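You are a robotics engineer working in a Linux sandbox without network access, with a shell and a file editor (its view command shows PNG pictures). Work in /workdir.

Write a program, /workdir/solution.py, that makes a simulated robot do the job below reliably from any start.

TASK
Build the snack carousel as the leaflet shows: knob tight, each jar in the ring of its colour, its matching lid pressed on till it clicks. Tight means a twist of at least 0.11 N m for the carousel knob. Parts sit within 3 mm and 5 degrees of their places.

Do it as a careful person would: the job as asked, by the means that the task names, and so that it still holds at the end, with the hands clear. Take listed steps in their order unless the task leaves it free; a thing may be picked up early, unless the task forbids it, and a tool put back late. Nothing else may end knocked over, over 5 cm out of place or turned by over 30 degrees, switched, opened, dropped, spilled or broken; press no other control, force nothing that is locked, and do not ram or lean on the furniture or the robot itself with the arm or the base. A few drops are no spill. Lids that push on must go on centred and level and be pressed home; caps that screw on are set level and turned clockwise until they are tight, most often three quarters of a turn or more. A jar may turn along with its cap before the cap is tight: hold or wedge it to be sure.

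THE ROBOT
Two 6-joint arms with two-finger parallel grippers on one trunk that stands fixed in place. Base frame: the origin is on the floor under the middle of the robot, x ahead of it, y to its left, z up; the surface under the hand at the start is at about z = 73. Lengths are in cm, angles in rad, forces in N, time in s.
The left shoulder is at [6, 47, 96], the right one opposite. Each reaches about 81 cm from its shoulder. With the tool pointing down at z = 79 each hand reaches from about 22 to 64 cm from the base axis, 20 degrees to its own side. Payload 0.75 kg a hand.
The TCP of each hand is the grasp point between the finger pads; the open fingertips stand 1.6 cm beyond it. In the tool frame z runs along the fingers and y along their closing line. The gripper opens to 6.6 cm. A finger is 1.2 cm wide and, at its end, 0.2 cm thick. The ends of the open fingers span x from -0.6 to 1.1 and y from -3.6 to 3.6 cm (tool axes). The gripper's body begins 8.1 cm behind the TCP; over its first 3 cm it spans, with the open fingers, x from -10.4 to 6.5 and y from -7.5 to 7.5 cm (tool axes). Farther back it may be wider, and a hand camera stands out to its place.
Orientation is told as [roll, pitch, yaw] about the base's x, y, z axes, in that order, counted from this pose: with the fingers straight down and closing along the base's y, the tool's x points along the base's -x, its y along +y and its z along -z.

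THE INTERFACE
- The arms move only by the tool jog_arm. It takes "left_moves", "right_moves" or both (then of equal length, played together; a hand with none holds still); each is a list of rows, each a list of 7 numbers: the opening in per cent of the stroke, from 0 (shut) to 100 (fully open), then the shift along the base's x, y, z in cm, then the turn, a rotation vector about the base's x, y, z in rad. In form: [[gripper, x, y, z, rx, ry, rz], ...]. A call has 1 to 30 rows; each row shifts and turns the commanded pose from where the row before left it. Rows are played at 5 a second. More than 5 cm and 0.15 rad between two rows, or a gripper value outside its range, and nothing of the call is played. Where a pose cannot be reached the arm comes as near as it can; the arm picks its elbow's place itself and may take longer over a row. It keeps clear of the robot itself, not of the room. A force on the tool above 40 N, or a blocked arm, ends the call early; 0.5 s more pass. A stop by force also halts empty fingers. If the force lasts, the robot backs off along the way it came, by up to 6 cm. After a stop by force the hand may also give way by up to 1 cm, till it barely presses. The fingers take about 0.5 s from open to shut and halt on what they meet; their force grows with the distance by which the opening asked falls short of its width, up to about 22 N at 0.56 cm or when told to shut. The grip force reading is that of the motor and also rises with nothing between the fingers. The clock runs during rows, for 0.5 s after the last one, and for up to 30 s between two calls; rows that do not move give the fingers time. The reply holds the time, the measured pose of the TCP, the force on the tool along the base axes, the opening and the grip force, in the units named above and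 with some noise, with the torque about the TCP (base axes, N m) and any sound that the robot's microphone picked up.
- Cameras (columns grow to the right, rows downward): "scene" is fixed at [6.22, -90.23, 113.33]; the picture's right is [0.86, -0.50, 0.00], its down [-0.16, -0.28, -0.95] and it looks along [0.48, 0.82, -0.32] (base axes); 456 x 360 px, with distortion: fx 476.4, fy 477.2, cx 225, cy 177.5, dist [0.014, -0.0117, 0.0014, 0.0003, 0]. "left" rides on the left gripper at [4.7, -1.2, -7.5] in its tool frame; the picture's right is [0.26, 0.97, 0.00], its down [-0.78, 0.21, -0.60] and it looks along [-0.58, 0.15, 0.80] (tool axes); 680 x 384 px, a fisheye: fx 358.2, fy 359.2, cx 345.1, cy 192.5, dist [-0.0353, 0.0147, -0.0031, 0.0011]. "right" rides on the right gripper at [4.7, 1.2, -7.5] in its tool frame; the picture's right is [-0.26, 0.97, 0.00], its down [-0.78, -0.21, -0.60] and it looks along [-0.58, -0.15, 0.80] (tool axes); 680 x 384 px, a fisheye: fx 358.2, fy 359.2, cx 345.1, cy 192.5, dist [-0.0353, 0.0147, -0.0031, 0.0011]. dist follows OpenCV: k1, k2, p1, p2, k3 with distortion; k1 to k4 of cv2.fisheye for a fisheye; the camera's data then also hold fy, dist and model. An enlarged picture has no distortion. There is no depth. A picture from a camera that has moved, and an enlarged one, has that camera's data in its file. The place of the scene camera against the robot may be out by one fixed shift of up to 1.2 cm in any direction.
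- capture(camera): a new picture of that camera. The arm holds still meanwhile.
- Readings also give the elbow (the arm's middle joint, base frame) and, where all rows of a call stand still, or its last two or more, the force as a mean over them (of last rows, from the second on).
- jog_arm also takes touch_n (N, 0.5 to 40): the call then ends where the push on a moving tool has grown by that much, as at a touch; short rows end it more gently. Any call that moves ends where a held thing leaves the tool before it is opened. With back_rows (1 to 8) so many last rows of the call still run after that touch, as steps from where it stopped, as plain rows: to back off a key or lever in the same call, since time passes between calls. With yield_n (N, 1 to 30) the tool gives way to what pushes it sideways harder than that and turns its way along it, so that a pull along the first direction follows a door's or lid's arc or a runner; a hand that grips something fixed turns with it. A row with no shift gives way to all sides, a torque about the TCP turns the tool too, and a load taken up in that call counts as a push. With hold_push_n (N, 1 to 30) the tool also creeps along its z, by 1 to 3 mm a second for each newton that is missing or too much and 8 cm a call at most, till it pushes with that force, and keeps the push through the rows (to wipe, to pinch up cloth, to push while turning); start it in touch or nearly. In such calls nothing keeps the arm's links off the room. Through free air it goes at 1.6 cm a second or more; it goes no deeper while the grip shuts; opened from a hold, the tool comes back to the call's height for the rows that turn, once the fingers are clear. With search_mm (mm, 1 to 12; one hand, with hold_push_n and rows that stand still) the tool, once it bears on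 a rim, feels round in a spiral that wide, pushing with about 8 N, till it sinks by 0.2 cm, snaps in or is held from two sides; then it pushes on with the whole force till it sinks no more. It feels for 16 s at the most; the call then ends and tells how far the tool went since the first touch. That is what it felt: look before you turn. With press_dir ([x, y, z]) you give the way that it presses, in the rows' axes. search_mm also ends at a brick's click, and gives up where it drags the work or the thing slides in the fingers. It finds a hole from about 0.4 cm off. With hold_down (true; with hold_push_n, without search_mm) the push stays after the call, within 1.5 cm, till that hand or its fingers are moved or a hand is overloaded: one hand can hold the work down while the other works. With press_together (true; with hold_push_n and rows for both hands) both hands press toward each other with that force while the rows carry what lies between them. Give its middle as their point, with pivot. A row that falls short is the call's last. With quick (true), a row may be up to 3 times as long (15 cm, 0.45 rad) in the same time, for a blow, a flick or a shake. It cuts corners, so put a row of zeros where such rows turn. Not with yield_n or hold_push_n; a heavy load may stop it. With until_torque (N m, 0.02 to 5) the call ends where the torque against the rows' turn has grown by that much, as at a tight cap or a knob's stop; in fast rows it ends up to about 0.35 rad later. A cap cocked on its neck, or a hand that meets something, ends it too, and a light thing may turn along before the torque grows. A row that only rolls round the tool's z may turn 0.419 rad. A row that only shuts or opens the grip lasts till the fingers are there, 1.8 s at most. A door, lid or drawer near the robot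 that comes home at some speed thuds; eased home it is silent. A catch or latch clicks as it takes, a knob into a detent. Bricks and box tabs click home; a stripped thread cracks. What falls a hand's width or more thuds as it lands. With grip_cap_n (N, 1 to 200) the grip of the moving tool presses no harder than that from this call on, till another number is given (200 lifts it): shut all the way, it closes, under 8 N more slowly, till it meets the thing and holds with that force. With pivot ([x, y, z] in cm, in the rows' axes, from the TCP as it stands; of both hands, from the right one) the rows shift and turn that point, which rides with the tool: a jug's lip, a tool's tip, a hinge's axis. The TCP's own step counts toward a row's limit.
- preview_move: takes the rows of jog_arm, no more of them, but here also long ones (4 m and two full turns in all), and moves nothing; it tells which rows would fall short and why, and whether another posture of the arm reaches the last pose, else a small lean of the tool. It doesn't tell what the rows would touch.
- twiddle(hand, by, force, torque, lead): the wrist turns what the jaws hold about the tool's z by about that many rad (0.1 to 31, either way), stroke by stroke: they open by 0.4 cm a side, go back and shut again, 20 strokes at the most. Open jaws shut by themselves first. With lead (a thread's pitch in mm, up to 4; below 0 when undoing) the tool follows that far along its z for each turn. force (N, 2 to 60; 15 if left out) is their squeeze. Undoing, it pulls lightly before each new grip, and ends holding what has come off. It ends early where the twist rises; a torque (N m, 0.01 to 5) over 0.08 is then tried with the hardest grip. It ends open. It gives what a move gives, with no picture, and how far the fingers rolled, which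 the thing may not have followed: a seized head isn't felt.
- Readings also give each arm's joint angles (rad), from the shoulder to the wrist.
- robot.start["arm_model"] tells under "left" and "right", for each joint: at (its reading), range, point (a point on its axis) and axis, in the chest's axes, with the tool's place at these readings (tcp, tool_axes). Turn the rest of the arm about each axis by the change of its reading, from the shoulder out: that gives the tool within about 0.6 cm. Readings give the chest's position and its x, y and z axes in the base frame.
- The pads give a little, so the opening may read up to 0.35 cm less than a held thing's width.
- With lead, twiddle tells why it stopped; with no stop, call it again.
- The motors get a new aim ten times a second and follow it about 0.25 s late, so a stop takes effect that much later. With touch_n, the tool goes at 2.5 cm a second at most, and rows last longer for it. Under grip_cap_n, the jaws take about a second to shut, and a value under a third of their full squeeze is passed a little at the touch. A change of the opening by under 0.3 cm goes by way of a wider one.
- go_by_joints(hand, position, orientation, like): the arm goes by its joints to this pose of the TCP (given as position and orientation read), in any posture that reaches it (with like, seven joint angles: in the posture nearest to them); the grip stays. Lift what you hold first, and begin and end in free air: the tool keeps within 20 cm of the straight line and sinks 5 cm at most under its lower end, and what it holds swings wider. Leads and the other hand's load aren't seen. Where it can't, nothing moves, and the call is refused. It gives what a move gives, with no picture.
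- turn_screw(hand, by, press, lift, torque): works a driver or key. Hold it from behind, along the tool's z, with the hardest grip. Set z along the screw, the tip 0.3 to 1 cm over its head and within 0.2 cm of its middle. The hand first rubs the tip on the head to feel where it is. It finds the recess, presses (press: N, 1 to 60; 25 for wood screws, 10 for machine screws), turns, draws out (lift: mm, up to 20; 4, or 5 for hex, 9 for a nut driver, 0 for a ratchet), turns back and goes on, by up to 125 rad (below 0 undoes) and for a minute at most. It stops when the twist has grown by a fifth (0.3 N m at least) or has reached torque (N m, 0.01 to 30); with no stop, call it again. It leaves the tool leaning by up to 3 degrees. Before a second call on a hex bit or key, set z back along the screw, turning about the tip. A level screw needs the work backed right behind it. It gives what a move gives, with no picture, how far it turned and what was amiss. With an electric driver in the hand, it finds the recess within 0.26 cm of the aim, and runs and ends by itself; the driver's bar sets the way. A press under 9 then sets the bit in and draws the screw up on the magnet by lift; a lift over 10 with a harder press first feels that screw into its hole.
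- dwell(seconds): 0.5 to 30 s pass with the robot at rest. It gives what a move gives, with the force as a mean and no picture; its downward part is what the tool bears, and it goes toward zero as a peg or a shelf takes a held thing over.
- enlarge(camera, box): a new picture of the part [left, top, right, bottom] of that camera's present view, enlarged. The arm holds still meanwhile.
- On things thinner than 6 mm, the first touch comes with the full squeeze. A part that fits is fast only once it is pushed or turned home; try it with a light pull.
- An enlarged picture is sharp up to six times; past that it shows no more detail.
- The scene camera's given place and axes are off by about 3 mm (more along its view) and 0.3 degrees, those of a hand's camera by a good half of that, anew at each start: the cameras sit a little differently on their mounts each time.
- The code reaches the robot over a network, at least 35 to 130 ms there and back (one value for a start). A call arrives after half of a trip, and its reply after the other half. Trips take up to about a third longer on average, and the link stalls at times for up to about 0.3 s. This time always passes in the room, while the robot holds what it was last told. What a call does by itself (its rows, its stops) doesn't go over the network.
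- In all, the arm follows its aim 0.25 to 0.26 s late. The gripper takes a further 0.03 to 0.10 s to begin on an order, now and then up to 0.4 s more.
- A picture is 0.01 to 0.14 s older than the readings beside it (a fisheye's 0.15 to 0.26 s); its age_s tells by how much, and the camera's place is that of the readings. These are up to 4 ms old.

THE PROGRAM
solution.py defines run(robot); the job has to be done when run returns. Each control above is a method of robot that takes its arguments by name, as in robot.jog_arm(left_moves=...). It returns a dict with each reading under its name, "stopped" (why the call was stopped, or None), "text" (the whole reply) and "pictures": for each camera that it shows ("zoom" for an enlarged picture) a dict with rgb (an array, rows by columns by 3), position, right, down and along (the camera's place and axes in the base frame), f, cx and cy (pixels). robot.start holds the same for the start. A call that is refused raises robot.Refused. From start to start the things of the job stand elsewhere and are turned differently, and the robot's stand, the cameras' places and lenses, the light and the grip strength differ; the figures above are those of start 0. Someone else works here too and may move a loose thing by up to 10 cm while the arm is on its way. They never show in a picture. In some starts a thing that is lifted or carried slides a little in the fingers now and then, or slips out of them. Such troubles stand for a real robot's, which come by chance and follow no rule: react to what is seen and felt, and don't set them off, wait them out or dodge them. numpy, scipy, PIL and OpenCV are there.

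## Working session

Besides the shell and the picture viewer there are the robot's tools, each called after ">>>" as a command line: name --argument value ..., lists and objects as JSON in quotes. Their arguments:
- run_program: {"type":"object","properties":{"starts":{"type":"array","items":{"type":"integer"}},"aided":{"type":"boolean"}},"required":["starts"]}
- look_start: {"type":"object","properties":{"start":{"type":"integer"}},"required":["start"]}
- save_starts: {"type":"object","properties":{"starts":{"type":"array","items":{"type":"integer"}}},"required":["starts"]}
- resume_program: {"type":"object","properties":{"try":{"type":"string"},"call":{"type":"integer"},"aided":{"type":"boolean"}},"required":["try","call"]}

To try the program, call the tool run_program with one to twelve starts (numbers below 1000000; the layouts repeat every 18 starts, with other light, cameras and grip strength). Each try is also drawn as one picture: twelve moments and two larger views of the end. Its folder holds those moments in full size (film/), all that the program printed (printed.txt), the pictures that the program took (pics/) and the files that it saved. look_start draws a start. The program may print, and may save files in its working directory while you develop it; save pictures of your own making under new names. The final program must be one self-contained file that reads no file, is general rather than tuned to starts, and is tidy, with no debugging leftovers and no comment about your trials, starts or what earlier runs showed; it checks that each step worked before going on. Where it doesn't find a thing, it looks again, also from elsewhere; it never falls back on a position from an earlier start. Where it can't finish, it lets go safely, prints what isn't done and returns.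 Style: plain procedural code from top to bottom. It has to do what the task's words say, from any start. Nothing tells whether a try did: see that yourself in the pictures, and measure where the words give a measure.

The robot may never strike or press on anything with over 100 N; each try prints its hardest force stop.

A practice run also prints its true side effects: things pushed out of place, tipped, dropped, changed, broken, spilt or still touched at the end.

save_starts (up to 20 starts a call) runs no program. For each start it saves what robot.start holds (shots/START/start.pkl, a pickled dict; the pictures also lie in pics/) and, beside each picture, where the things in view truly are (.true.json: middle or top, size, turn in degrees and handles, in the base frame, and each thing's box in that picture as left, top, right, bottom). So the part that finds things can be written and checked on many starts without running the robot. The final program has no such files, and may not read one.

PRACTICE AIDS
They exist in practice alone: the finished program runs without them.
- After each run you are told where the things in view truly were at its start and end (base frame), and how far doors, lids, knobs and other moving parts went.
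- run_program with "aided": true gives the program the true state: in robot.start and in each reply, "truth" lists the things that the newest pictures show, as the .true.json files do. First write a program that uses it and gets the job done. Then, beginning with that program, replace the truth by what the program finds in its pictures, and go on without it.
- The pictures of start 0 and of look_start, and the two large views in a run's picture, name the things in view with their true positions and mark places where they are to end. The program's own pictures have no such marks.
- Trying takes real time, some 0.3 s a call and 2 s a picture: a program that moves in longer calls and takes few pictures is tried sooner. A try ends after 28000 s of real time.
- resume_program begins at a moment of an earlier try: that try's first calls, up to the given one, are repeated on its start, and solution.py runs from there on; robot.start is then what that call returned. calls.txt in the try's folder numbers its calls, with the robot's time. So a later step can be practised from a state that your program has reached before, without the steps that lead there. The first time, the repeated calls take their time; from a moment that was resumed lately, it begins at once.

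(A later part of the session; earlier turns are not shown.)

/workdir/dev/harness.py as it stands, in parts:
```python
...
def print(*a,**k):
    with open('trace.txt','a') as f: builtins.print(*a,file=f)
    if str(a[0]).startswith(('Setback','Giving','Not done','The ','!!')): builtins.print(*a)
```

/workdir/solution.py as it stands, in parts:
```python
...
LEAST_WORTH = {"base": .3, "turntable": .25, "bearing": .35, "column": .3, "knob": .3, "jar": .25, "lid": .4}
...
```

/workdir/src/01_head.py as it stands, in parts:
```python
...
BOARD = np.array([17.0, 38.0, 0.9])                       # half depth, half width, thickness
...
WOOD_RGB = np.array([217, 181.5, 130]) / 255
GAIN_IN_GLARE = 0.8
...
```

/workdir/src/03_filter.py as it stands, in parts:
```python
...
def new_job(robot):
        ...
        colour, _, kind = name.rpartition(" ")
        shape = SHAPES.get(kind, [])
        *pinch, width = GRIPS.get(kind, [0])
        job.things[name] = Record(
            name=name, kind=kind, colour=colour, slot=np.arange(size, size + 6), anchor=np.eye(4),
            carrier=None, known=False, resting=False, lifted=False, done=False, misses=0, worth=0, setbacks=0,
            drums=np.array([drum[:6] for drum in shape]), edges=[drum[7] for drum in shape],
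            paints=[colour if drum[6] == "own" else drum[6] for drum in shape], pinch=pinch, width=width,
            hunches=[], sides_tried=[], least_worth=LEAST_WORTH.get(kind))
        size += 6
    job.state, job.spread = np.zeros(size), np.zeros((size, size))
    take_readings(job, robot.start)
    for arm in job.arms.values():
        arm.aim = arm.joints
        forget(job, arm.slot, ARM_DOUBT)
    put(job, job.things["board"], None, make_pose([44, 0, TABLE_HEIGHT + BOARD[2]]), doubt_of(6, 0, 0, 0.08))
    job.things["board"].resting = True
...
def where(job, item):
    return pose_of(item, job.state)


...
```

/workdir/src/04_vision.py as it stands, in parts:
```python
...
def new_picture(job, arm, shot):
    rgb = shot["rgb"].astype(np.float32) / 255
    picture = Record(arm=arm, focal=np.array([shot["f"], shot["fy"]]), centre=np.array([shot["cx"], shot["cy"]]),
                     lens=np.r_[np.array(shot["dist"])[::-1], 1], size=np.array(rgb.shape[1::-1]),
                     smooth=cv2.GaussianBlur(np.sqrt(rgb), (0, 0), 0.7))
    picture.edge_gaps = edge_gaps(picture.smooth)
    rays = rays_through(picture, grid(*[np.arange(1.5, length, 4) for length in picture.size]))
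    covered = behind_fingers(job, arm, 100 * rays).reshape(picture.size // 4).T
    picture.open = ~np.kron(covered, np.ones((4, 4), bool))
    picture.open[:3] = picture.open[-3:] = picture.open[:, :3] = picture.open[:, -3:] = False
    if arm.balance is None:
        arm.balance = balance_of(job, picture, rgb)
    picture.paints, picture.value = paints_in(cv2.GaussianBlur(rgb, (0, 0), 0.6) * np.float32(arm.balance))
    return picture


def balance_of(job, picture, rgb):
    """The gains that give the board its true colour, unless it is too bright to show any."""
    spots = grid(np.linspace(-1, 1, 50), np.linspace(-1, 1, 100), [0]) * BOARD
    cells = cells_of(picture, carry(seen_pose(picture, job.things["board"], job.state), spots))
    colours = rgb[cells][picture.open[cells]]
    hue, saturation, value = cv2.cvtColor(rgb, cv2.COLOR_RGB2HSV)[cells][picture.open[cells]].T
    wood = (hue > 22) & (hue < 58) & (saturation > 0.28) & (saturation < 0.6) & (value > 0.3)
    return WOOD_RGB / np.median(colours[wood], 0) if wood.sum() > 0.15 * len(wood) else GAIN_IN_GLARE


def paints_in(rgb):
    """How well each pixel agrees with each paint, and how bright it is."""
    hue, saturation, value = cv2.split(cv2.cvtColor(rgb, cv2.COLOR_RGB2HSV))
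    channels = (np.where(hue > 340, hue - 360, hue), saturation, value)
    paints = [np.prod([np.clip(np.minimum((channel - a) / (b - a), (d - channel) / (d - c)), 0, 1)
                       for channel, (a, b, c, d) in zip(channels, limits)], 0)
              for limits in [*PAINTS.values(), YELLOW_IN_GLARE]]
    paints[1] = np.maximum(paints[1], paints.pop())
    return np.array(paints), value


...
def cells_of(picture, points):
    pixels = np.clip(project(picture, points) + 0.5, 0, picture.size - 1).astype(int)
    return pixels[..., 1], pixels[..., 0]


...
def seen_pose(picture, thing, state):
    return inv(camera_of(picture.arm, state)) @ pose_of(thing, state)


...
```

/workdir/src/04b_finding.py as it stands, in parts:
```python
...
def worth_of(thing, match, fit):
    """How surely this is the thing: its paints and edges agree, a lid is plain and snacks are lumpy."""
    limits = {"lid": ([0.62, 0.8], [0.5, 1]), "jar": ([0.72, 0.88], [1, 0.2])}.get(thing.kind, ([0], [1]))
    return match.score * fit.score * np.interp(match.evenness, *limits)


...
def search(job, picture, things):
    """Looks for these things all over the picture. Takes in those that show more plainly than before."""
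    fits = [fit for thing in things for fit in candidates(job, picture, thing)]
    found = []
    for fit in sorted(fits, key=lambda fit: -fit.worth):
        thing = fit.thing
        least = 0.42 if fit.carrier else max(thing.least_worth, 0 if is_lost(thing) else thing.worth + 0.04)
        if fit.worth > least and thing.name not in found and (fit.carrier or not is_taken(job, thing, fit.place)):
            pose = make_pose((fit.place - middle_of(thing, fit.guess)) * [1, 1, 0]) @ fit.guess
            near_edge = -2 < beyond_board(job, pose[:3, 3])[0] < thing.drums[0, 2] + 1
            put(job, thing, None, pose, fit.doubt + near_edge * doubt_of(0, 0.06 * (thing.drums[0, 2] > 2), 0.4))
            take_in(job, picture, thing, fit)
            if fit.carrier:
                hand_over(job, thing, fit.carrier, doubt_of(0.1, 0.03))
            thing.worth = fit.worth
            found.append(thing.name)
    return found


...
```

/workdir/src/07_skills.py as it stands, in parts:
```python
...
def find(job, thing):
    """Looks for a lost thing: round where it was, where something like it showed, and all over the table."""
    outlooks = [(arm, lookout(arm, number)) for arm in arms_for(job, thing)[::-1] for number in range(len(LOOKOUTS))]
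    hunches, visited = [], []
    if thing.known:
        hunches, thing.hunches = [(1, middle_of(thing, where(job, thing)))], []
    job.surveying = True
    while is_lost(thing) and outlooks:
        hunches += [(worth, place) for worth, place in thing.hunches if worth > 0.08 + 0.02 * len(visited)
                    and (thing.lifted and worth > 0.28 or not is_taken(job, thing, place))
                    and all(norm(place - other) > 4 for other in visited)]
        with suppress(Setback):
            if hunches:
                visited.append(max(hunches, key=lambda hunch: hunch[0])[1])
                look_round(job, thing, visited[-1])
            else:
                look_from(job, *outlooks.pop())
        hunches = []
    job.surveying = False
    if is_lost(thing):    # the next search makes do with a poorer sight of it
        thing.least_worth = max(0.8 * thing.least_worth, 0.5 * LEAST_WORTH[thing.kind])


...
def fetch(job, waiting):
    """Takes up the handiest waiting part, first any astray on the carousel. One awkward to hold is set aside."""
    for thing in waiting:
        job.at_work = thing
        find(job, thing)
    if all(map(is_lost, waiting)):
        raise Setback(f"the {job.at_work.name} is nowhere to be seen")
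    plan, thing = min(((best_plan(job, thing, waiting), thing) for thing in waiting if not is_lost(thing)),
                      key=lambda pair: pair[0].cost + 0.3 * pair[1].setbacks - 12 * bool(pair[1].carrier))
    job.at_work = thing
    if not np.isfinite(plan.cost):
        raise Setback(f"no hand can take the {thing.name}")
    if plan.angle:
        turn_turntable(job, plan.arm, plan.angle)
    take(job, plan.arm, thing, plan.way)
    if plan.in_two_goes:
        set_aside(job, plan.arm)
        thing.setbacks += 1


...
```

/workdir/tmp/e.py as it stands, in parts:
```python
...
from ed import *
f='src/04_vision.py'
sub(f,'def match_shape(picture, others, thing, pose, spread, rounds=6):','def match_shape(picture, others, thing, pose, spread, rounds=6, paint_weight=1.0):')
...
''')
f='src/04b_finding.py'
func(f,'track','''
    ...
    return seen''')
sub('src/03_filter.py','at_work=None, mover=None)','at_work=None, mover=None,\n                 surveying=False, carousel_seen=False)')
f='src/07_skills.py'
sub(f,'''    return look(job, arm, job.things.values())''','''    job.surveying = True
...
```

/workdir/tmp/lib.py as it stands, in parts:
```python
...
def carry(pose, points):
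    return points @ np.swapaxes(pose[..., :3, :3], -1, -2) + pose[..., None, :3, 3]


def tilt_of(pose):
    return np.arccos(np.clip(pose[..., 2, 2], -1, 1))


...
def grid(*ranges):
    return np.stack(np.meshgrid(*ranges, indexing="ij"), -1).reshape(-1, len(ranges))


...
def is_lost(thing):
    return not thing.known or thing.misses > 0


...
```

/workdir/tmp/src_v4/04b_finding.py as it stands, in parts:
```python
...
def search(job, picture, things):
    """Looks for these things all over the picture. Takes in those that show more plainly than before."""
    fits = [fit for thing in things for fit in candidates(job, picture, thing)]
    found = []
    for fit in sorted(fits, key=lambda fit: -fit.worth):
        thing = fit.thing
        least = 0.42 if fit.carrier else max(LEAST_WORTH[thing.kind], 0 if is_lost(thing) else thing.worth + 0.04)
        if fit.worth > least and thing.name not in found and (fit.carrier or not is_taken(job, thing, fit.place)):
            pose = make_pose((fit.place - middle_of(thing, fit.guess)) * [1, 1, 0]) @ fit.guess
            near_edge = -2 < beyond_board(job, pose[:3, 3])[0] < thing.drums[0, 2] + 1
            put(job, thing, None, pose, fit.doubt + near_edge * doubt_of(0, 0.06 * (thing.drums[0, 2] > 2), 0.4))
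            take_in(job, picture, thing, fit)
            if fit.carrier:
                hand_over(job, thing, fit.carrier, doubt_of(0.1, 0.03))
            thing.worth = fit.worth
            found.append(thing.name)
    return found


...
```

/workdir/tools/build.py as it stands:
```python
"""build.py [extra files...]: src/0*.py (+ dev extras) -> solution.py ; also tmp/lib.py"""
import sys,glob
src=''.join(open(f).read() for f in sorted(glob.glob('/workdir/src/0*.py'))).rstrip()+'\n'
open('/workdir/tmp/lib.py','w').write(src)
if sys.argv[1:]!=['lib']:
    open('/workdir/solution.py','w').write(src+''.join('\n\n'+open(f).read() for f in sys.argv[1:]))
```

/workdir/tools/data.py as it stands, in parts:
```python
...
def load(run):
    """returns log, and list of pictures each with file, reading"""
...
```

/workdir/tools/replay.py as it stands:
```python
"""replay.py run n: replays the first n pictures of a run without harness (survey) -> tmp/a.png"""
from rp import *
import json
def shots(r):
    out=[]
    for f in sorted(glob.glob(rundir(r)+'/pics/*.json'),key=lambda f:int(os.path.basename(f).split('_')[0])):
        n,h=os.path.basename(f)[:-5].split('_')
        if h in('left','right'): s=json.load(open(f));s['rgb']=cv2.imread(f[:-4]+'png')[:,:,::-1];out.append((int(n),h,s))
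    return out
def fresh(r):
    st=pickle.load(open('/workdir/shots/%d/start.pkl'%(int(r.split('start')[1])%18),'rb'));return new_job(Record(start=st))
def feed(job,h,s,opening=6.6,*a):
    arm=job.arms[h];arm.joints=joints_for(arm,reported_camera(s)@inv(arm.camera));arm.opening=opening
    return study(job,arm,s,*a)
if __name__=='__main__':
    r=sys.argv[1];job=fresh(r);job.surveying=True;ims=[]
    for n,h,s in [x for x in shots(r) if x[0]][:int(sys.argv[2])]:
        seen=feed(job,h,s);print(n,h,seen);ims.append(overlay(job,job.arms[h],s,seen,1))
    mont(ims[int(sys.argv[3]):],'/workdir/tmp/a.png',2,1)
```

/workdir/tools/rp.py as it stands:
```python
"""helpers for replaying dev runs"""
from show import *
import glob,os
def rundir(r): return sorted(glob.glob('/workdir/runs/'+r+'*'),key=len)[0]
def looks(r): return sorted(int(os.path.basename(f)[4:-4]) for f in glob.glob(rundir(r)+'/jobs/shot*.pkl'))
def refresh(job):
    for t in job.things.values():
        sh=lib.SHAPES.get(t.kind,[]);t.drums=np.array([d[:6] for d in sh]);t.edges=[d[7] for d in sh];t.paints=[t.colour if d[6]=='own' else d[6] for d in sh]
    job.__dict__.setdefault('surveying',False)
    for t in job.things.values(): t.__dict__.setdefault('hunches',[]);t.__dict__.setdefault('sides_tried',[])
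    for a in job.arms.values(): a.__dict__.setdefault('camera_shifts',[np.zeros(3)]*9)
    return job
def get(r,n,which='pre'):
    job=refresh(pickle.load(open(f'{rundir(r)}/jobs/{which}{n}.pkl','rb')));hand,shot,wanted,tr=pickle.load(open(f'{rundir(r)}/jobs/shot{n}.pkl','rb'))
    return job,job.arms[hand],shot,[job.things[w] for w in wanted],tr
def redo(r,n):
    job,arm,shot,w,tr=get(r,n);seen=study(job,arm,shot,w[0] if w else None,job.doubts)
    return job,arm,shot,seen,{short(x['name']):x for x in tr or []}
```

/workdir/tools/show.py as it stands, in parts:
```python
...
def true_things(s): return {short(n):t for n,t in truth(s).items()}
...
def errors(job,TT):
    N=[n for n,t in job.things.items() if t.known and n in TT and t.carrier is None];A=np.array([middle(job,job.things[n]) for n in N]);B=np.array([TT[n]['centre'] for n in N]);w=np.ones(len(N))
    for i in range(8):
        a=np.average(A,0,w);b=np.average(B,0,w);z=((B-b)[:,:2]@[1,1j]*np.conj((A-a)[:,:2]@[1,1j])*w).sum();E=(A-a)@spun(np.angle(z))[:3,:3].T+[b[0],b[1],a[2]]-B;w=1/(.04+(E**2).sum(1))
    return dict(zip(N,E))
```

>>> run_program --starts '[2008,5091,5031]'

```text
start 2008: the program ran to its end; ended at 5242 s after 1672 calls; force stops 0; side effects: none; picture: runs/048_start2008/film.png
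truly, at the start (base frame, cm): carousel base middle [47.0, 0.0, 81.0], turned -90.0 degrees; bearing ring middle [28.1, 18.5, 74.3], turned -113.0 degrees; carousel turntable middle [49.5, 28.8, 75.8], turned 176.0 degrees; carousel column middle [33.1, 5.3, 76.9], turned 25.0 degrees; red snack jar middle [36.4, -36.6, 77.4], turned -94.0 degrees; yellow snack jar middle [27.9, -28.7, 77.4], turned -100.0 degrees; green snack jar middle [65.1, -25.9, 76.5], turned -92.0 degrees; blue snack jar middle [47.3, -25.2, 77.4], turned -78.0 degrees; purple snack jar middle [51.1, -33.8, 77.4], turned -31.0 degrees; carousel knob middle [28.8, 28.1, 75.5], turned -6.0 degrees; red jar lid middle [27.9, -5.9, 75.2], turned -113.0 degrees; yellow jar lid middle [36.0, -26.6, 75.2], turned 75.0 degrees; green jar lid middle [49.3, -45.2, 74.3], turned 132.0 degrees; blue jar lid middle [68.5, -40.9, 74.3], turned 7.0 degrees; purple jar lid middle [28.8, -17.8, 75.2], turned -110.0 degrees; carousel board middle [43.5, 0.0, 73.4], turned -90.0 degrees
truly, at the end (base frame, cm): carousel base middle [47.1, -0.2, 81.0], turned -91.0 degrees; carousel turntable middle [47.1, -0.2, 78.6], turned 69.0 degrees; carousel column middle [47.1, -0.2, 83.6], turned -172.0 degrees; red snack jar middle [53.6, -2.6, 80.8], turned 82.0 degrees; yellow snack jar middle [28.0, -28.8, 77.4], turned -100.0 degrees; green snack jar middle [43.3, 5.7, 80.5], turned 168.0 degrees; blue snack jar middle [40.3, -1.9, 80.7], turned -28.0 degrees; purple snack jar middle [46.8, -7.0, 80.9], turned -1.0 degrees; carousel knob middle [47.1, -0.2, 88.4], turned -56.0 degrees; red jar lid middle [28.0, -6.0, 75.2], turned -113.0 degrees; yellow jar lid middle [36.1, -26.7, 75.2], turned 75.0 degrees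; green jar lid middle [49.3, -45.2, 74.3], turned 132.0 degrees; blue jar lid middle [68.5, -40.9, 74.3], turned 7.0 degrees; purple jar lid middle [28.9, -17.9, 75.2], turned -110.0 degrees
Setback: the blue jar is not where it should be.
Setback: the yellow jar is nowhere to be seen.
Setback: the yellow jar is nowhere to be seen.
Setback: the yellow jar is nowhere to be seen.
Setback: the yellow jar is nowhere to be seen.
Setback: the yellow jar is nowhere to be seen.
Setback: the yellow jar is nowhere to be seen.
Setback: the yellow jar is nowhere to be seen.
Setback: the yellow jar is nowhere to be seen.
Setback: the yellow jar is nowhere to be seen.
Giving up: the yellow jar could not be fitted.
Not done: yellow jar, red lid, yellow lid, green lid, blue lid, purple lid.

start 5091: the program ran to its end; ended at 1202 s after 613 calls; force stops 0; side effects: none; picture: runs/048_start5091/film.png
truly, at the start (base frame, cm): carousel base middle [47.0, 0.0, 81.0], turned -90.0 degrees; bearing ring middle [28.0, 39.5, 74.0], turned 138.0 degrees; carousel turntable middle [48.0, 24.5, 75.8], turned -65.0 degrees; carousel column middle [23.4, 30.1, 76.0], turned -177.0 degrees; red snack jar middle [51.2, -32.2, 77.4], turned 147.0 degrees; yellow snack jar middle [28.7, 7.8, 77.4], turned 38.0 degrees; green snack jar middle [72.2, -23.0, 76.5], turned -163.0 degrees; blue snack jar middle [39.1, -46.9, 76.5], turned 26.0 degrees; purple snack jar middle [51.2, -42.9, 76.5], turned -73.0 degrees; carousel knob middle [27.3, 19.5, 75.5], turned -174.0 degrees; red jar lid middle [30.1, -6.7, 75.2], turned 119.0 degrees; yellow jar lid middle [27.1, -30.0, 75.2], turned -88.0 degrees; green jar lid middle [48.1, -19.6, 75.2], turned -107.0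 degrees; blue jar lid middle [68.5, -37.4, 74.3], turned 132.0 degrees; purple jar lid middle [35.3, -20.8, 75.2], turned 83.0 degrees; carousel board middle [43.5, 0.0, 73.4], turned -90.0 degrees
truly, at the end (base frame, cm): carousel base middle [47.0, -0.1, 81.0], turned -91.0 degrees; carousel turntable middle [47.0, -0.1, 78.6], turned 26.0 degrees; carousel column middle [47.1, 0.0, 83.6], turned -81.0 degrees; red snack jar middle [50.1, -6.2, 80.9], turned -106.0 degrees; yellow snack jar middle [53.9, 1.1, 80.7], turned 145.0 degrees; green snack jar middle [48.2, 6.8, 80.5], turned 87.0 degrees; blue snack jar middle [40.8, 3.2, 80.6], turned 58.0 degrees; purple snack jar middle [42.1, -4.8, 80.8], turned -61.0 degrees; carousel knob middle [47.0, -0.1, 88.4], turned -55.0 degrees; red jar lid middle [50.1, -6.1, 84.7], turned -144.0 degrees; yellow jar lid middle [53.9, 1.2, 84.5], turned 110.0 degrees; green jar lid middle [48.2, 6.9, 84.4], turned 163.0 degrees; blue jar lid middle [40.8, 3.3, 84.5], turned 69.0 degrees; purple jar lid middle [42.1, -4.7, 84.7], turned 94.0 degrees
The carousel is built.

start 5031: the program ran to its end; ended at 1348 s after 682 calls; force stops 0; side effects: none; picture: runs/048_start5031/film.png
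truly, at the start (base frame, cm): carousel base middle [48.9, 3.8, 81.0], turned 98.0 degrees; bearing ring middle [29.5, 13.3, 74.3], turned -114.0 degrees; carousel turntable middle [49.0, 29.3, 75.8], turned 3.0 degrees; carousel column middle [26.7, 27.0, 76.9], turned -39.0 degrees; red snack jar middle [66.9, -29.9, 76.5], turned -17.0 degrees; yellow snack jar middle [46.3, -14.0, 77.4], turned -162.0 degrees; green snack jar middle [55.7, -37.5, 77.4], turned 69.0 degrees; blue snack jar middle [42.5, -26.1, 77.4], turned -163.0 degrees; purple snack jar middle [54.3, -26.1, 77.4], turned -89.0 degrees; carousel knob middle [30.8, -0.9, 75.5], turned -171.0 degrees; red jar lid middle [29.5, -9.1, 75.2], turned -177.0 degrees; yellow jar lid middle [26.7, -20.0, 75.2], turned 88.0 degrees; green jar lid middle [33.5, -42.5, 74.3], turned 10.0 degrees; blue jar lid middle [29.7, -32.6, 75.2], turned -144.0 degrees; purple jar lid middle [43.8, -38.9, 75.1], turned 131.0 degrees; carousel board middle [43.5, 0.0, 73.4], turned -90.0 degrees
truly, at the end (base frame, cm): carousel base middle [48.9, 3.8, 81.0], turned 98.0 degrees; carousel turntable middle [48.9, 3.8, 78.6], turned -141.0 degrees; carousel column middle [48.9, 3.8, 83.6], turned -105.0 degrees; red snack jar middle [44.6, 9.3, 80.8], turned -97.0 degrees; yellow snack jar middle [42.3, 1.3, 80.6], turned 176.0 degrees; green snack jar middle [49.2, -3.3, 80.5], turned 108.0 degrees; blue snack jar middle [55.6, 1.9, 80.7], turned -26.0 degrees; purple snack jar middle [52.8, 9.6, 80.9], turned 172.0 degrees; carousel knob middle [48.9, 3.8, 88.4], turned -91.0 degrees; red jar lid middle [44.6, 9.2, 84.7], turned 62.0 degrees; yellow jar lid middle [42.3, 1.2, 84.4], turned -100.0 degrees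; green jar lid middle [49.2, -3.4, 84.3], turned -29.0 degrees; blue jar lid middle [55.6, 1.7, 84.5], turned -96.0 degrees; purple jar lid middle [52.8, 9.4, 84.7], turned -11.0 degrees
Setback: the turntable is not where it should be.
Setback: the turntable caught on its way down.
The carousel is built.
```

```bash
cd /workdir; python3 - <<'E'
def sub(p,a,b):
    s=open(p).read();assert s.count(a)==1,(p,a);open(p,'w').write(s.replace(a,b))
p='src/04_vision.py';s=open(p).read()
a=s.index('    if arm.balance is None:');b=s.index('def paints_in')
s=s[:a]+'''    if arm.balance is None:
        arm.balance = balance_of(job, picture, rgb)
    gains = np.float32(GAIN_IN_GLARE if arm.balance is None else arm.balance)
    picture.paints, picture.value = paints_in(cv2.GaussianBlur(rgb, (0, 0), 0.6) * gains)
    return picture


def balance_of(job, picture, rgb):
    """The gains that give the board its true colour; None if it is out of view or washed out."""
    spots = grid(np.linspace(-1, 1, 50), np.linspace(-1, 1, 100), [0]) * BOARD
    cells = cells_of(picture, carry(seen_pose(picture, job.things["board"], job.state), spots))
    hue, saturation, value = cv2.cvtColor(rgb, cv2.COLOR_RGB2HSV)[cells].T
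    wood = picture.open[cells] & (hue > 22) & (hue < 58) & (saturation > 0.28) & (saturation < 0.6) & (value > 0.3)
    return WOOD_RGB / np.median(rgb[cells][wood], 0) if wood.mean() > 0.06 else None


'''+s[b:]
open(p,'w').write(s)
E
python3 tools/build.py lib; cd tools; export OMP_NUM_THREADS=1; cat > over2.py <<'E'
from replay import *
r='048_start2008';job=fresh(r);job.surveying=True;TT=true_things(10)
mode=sys.argv[1];cur={}
_w=lib.worth_of
def w(thing,match,fit):
    if job.arms[cur['h']].balance is None and mode=='skip': return match.score*fit.score
    return _w(thing,match,fit)
lib.worth_of=w
_tg=lib.try_guess;LOG=[]
def tg(job,pic,thing,*a):
    f=_tg(job,pic,thing,*a)
    if f and thing.colour and pic.arm.name=='right':
        c=f.place[:2]-where(job,job.things['base'])[:2,3]+TT['base']['centre'][:2];near=min(TT,key=lambda n:norm(c-TT[n]['centre'][:2])+99*(n=='board'))
        LOG.append((thing.name,near if norm(c-TT[near]['centre'][:2])<4 else '-',bool(tilt_of(f.guess)>1),round(float(f.match.score*f.score),2),cur['n']))
    return f
lib.try_guess=tg;t0=time.time()
for f in sorted(glob.glob(rundir(r)+'/pics/*t.json'),key=lambda f:int(os.path.basename(f).split('_')[0]))[2:]:
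    n,h=os.path.basename(f)[:-5].split('_');s=json.load(open(f));s['rgb']=cv2.imread(f[:-4]+'png')[:,:,::-1];cur.update(n=int(n),h=h)
    if h=='left' and int(n)>30: continue
    feed(job,h,s)
    if time.time()-t0>170: break
print(mode,n,job.arms['right'].balance,'lost',[t.name for t in job.things.values() if is_lost(t)],{n:e.round(1).tolist() for n,e in errors(job,TT).items() if norm(e)>.5})
for name in sorted({l[0] for l in LOG}):
    print(' ',name,'true',sorted([l[3] for l in LOG if l[0]==l[1]==name and not l[2]])[::-1][:4],'false',sorted([(l[3],l[1],l[2]) for l in LOG if l[0]==name and (l[1]!=name or l[2])])[::-1][:3])
E
python3 over2.py keep > ../tmp/oA.txt 2>&1 & python3 over2.py skip > ../tmp/oB.txt 2>&1; wait; cat ../tmp/oA.txt ../tmp/oB.txt
```

```text
keep 143 [0.94 0.95 0.97] lost ['turntable', 'yellow lid', 'blue lid', 'yellow jar', 'blue jar', 'purple jar', 'bearing'] {}
  blue jar true [0.46, 0.46, 0.46, 0.46] false [(0.18, '-', True), (0.16, '-', True), (0.16, '-', False)]
  blue lid true [0.66] false [(0.19, '-', False), (0.11, 'blue jar', False), (0.1, 'blue jar', False)]
  green jar true [] false [(0.14, 'green lid', False), (0.13, '-', False), (0.13, '-', False)]
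  green lid true [0.68] false [(0.25, '-', False)]
  purple jar true [0.5, 0.46, 0.46, 0.45] false [(0.19, 'purple lid', False), (0.13, 'purple lid', False), (0.11, 'purple lid', True)]
  purple lid true [0.69] false [(0.17, '-', False)]
  red jar true [0.6, 0.58, 0.46, 0.41] false [(0.16, 'red lid', False), (0.13, 'red lid', False), (0.12, 'red lid', True)]
  red lid true [0.59, 0.26] false [(0.1, '-', False)]
  yellow jar true [0.45, 0.45, 0.43, 0.43] false [(0.23, 'column', True), (0.18, 'yellow jar', True), (0.17, 'column', True)]
  yellow lid true [0.31, 0.31, 0.27, 0.26] false [(0.28, '-', False), (0.25, '-', False), (0.24, '-', False)]
skip 537 [0.93 0.95 0.96] lost ['base', 'turntable', 'yellow lid', 'blue jar', 'bearing', 'column', 'knob'] {'bearing': [15.8, -13.7, 0.1]}
  blue jar true [0.46, 0.41, 0.36, 0.36] false [(0.17, '-', True), (0.16, '-', True), (0.16, '-', True)]
  blue lid true [0.66] false [(0.19, '-', False), (0.1, 'blue jar', False), (0.06, 'blue jar', False)]
  green jar true [] false [(0.14, 'green lid', False), (0.13, '-', False)]
  green lid true [0.7] false [(0.25, '-', False)]
  purple jar true [0.44, 0.37, 0.37, 0.32] false [(0.19, 'purple lid', False), (0.13, 'purple lid', False), (0.11, 'purple lid', True)]
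  purple lid true [0.69] false [(0.17, '-', False), (0.08, 'purple jar', False), (0.08, 'purple jar', False)]
  red jar true [0.4, 0.36, 0.15, 0.1] false [(0.16, 'red lid', False), (0.13, 'red lid', False), (0.12, 'red lid', True)]
  red lid true [0.59, 0.26] false [(0.1, '-', False)]
  yellow jar true [0.36, 0.35, 0.31, 0.16] false [(0.21, '-', False), (0.14, 'blue jar', False), (0.13, 'blue jar', False)]
  yellow lid true [0.34, 0.32, 0.31, 0.31] false [(0.25, 'blue jar', False), (0.24, 'blue jar', False), (0.22, '-', False)]
```

```bash
cd /workdir && python3 - <<'E'
def sub(p,a,b):
    s=open(p).read();assert s.count(a)==1,(p,a);open(p,'w').write(s.replace(a,b))
sub('src/03_filter.py',"sides_tried=[], least_worth=LEAST_WORTH.get(kind))","sides_tried=[], elusive=False)")
sub('src/04b_finding.py',"max(thing.least_worth, 0 if","max(LEAST_WORTH[thing.kind], 0 if")
sub('src/07_skills.py',"""    job.surveying = False
    if is_lost(thing):    # the next search makes do with a poorer sight of it
        thing.least_worth = max(0.8 * thing.least_worth, 0.5 * LEAST_WORTH[thing.kind])
""","""    job.surveying = False
    thing.elusive |= is_lost(thing)
""")
sub('src/04b_finding.py','''snacks are lumpy."""
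''','''snacks are lumpy."""
    if thing.elusive:    # a whole search has missed it, so a poorer sight of it will do
        return 1.25 * match.score * fit.score
''')
sub('src/07_skills.py','''    if all(map(is_lost, waiting)):
''','''    if all(map(is_lost, waiting)):
        job.at_work.setbacks += 2
''')
E
python3 tools/build.py; python3 tools/unused.py; awk 'length>120' solution.py | wc -l; diff tmp/solution_v4.py solution.py; cp solution.py tmp/solution_v5.py; cd tools; OMP_NUM_THREADS=1 python3 dry.py 6 | cut -c1-80
```

```text
undefined fit_all setback
undefined withdraw setback
undefined build setback
0
50a51
> GAIN_IN_GLARE = 0.8
233c234
<             hunches=[], sides_tried=[])
---
>             hunches=[], sides_tried=[], elusive=False)
354,365d354
<     if arm.balance is None:
<         hue, saturation, value = cv2.split(cv2.cvtColor(rgb, cv2.COLOR_RGB2HSV))
<         wood = (hue > 18) & (hue < 58) & (saturation > 0.28) & (saturation < 0.6) & (value > 0.45)
<         if wood.mean() > 0.05:
<             arm.balance = WOOD_RGB / np.median(rgb[wood], 0)
<     balanced = cv2.GaussianBlur(rgb, (0, 0), 0.6) * np.float32(1 if arm.balance is None else arm.balance)
<     hue, saturation, value = cv2.split(cv2.cvtColor(balanced, cv2.COLOR_RGB2HSV))
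<     channels = (np.where(hue > 340, hue - 360, hue), saturation, value)
<     paints = [np.prod([np.clip(np.minimum((channel - a) / (b - a), (d - channel) / (d - c)), 0, 1)
<                        for channel, (a, b, c, d) in zip(channels, limits)], 0)
<               for limits in [*PAINTS.values(), YELLOW_IN_GLARE]]
<     paints[1] = np.maximum(paints[1], paints.pop())
367,368c356,358
<                      lens=np.r_[np.array(shot["dist"])[::-1], 1], size=np.array(value.shape[::-1]), value=value,
<                      smooth=cv2.GaussianBlur(np.sqrt(rgb), (0, 0), 0.7), paints=np.array(paints))
---
>                      lens=np.r_[np.array(shot["dist"])[::-1], 1], size=np.array(rgb.shape[1::-1]),
>                      smooth=cv2.GaussianBlur(np.sqrt(rgb), (0, 0), 0.7))
>     picture.edge_gaps = edge_gaps(picture.smooth)
373c363,366
<     picture.edge_gaps = edge_gaps(picture.smooth)
---
>     if arm.balance is None:
>         arm.balance = balance_of(job, picture, rgb)
>     gains = np.float32(GAIN_IN_GLARE if arm.balance is None else arm.balance)
>     picture.paints, picture.value = paints_in(cv2.GaussianBlur(rgb, (0, 0), 0.6) * gains)
376a370,389
> def balance_of(job, picture, rgb):
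>     """The gains that give the board its true colour; None if it is out of view or washed out."""
>     spots = grid(np.linspace(-1, 1, 50), np.linspace(-1, 1, 100), [0]) * BOARD
>     cells = cells_of(picture, carry(seen_pose(picture, job.things["board"], job.state), spots))
>     hue, saturation, value = cv2.cvtColor(rgb, cv2.COLOR_RGB2HSV)[cells].T
>     wood = picture.open[cells] & (hue > 22) & (hue < 58) & (saturation > 0.28) & (saturation < 0.6) & (value > 0.3)
>     return WOOD_RGB / np.median(rgb[cells][wood], 0) if wood.mean() > 0.06 else None
> 
> 
> def paints_in(rgb):
>     """How well each pixel agrees with each paint, and how bright it is."""
>     hue, saturation, value = cv2.split(cv2.cvtColor(rgb, cv2.COLOR_RGB2HSV))
>     channels = (np.where(hue > 340, hue - 360, hue), saturation, value)
>     paints = [np.prod([np.clip(np.minimum((channel - a) / (b - a), (d - channel) / (d - c)), 0, 1)
>                        for channel, (a, b, c, d) in zip(channels, limits)], 0)
>               for limits in [*PAINTS.values(), YELLOW_IN_GLARE]]
>     paints[1] = np.maximum(paints[1], paints.pop())
>     return np.array(paints), value
> 
> 
724a738,739
>     if thing.elusive:    # a whole search has missed it, so a poorer sight of it will do
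>         return 1.25 * match.score * fit.score
788c803
<     if unsure > 2 and not (thing.kind == "board" or wanted and thing.carrier) or (
---
>     if unsure > 2 and not (thing.kind in ("board", "base") or wanted and thing.carrier) or (
1351a1367
>     thing.elusive |= is_lost(thing)
1676a1693
>         job.at_work.setbacks += 2
The carousel is built.
== 6 cpu 26 t 695 calls 340 pics 115 undone [] be l -50/25>-40 | tu l 40/25>-40 
```

>>> run_program --starts '[2008]'

```text
start 2008: the program ran to its end; ended at 2050 s after 801 calls; force stops 0; side effects: none; picture: runs/049_start2008/film.png
truly, at the start (base frame, cm): carousel base middle [47.0, 0.0, 81.0], turned -90.0 degrees; bearing ring middle [28.1, 18.5, 74.3], turned -113.0 degrees; carousel turntable middle [49.5, 28.8, 75.8], turned 176.0 degrees; carousel column middle [33.1, 5.3, 76.9], turned 25.0 degrees; red snack jar middle [36.4, -36.6, 77.4], turned -94.0 degrees; yellow snack jar middle [27.9, -28.7, 77.4], turned -100.0 degrees; green snack jar middle [65.1, -25.9, 76.5], turned -92.0 degrees; blue snack jar middle [47.3, -25.2, 77.4], turned -78.0 degrees; purple snack jar middle [51.1, -33.8, 77.4], turned -31.0 degrees; carousel knob middle [28.8, 28.1, 75.5], turned -6.0 degrees; red jar lid middle [27.9, -5.9, 75.2], turned -113.0 degrees; yellow jar lid middle [36.0, -26.6, 75.2], turned 75.0 degrees; green jar lid middle [49.3, -45.2, 74.3], turned 132.0 degrees; blue jar lid middle [68.5, -40.9, 74.3], turned 7.0 degrees; purple jar lid middle [28.8, -17.8, 75.2], turned -110.0 degrees; carousel board middle [43.5, 0.0, 73.4], turned -90.0 degrees
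truly, at the end (base frame, cm): carousel base middle [47.1, 0.0, 81.0], turned -91.0 degrees; carousel turntable middle [47.1, 0.0, 78.6], turned 137.0 degrees; carousel column middle [47.1, 0.1, 83.6], turned -91.0 degrees; red snack jar middle [51.7, 5.2, 80.6], turned 112.0 degrees; yellow snack jar middle [43.6, 6.2, 80.5], turned -129.0 degrees; green snack jar middle [40.1, -1.3, 80.7], turned -121.0 degrees; blue snack jar middle [46.3, -6.9, 80.9], turned 7.0 degrees; purple snack jar middle [53.3, -2.8, 80.8], turned 101.0 degrees; carousel knob middle [47.1, 0.0, 88.4], turned -57.0 degrees; red jar lid middle [51.7, 5.3, 84.4], turned 52.0 degrees; yellow jar lid middle [43.5, 6.3, 84.4], turned -159.0 degrees; green jar lid middle [40.1, -1.2, 84.5], turned -175.0 degrees; blue jar lid middle [46.2, -6.8, 84.7], turned 47.0 degrees; purple jar lid middle [53.3, -2.7, 84.7], turned 125.0 degrees
The carousel is built.
```

```bash
cd /workdir && cmp solution.py tmp/solution_v5.py; ps aux --sort=-%cpu | head -4 | cut -c1-150
```

```text
USER       PID %CPU %MEM    VSZ   RSS TTY      STAT START   TIME COMMAND
root      8929  0.6  0.0      0     0 ?        I    02:32   2:46 [kdamond.0]
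root         1  0.5  0.3  67440 14796 ?        S<Ll Dec23   6:25 /process_api --firecracker-init --addr 0.0.0.0:2024 --max-ws-buffer-size 32768 --bloc
```

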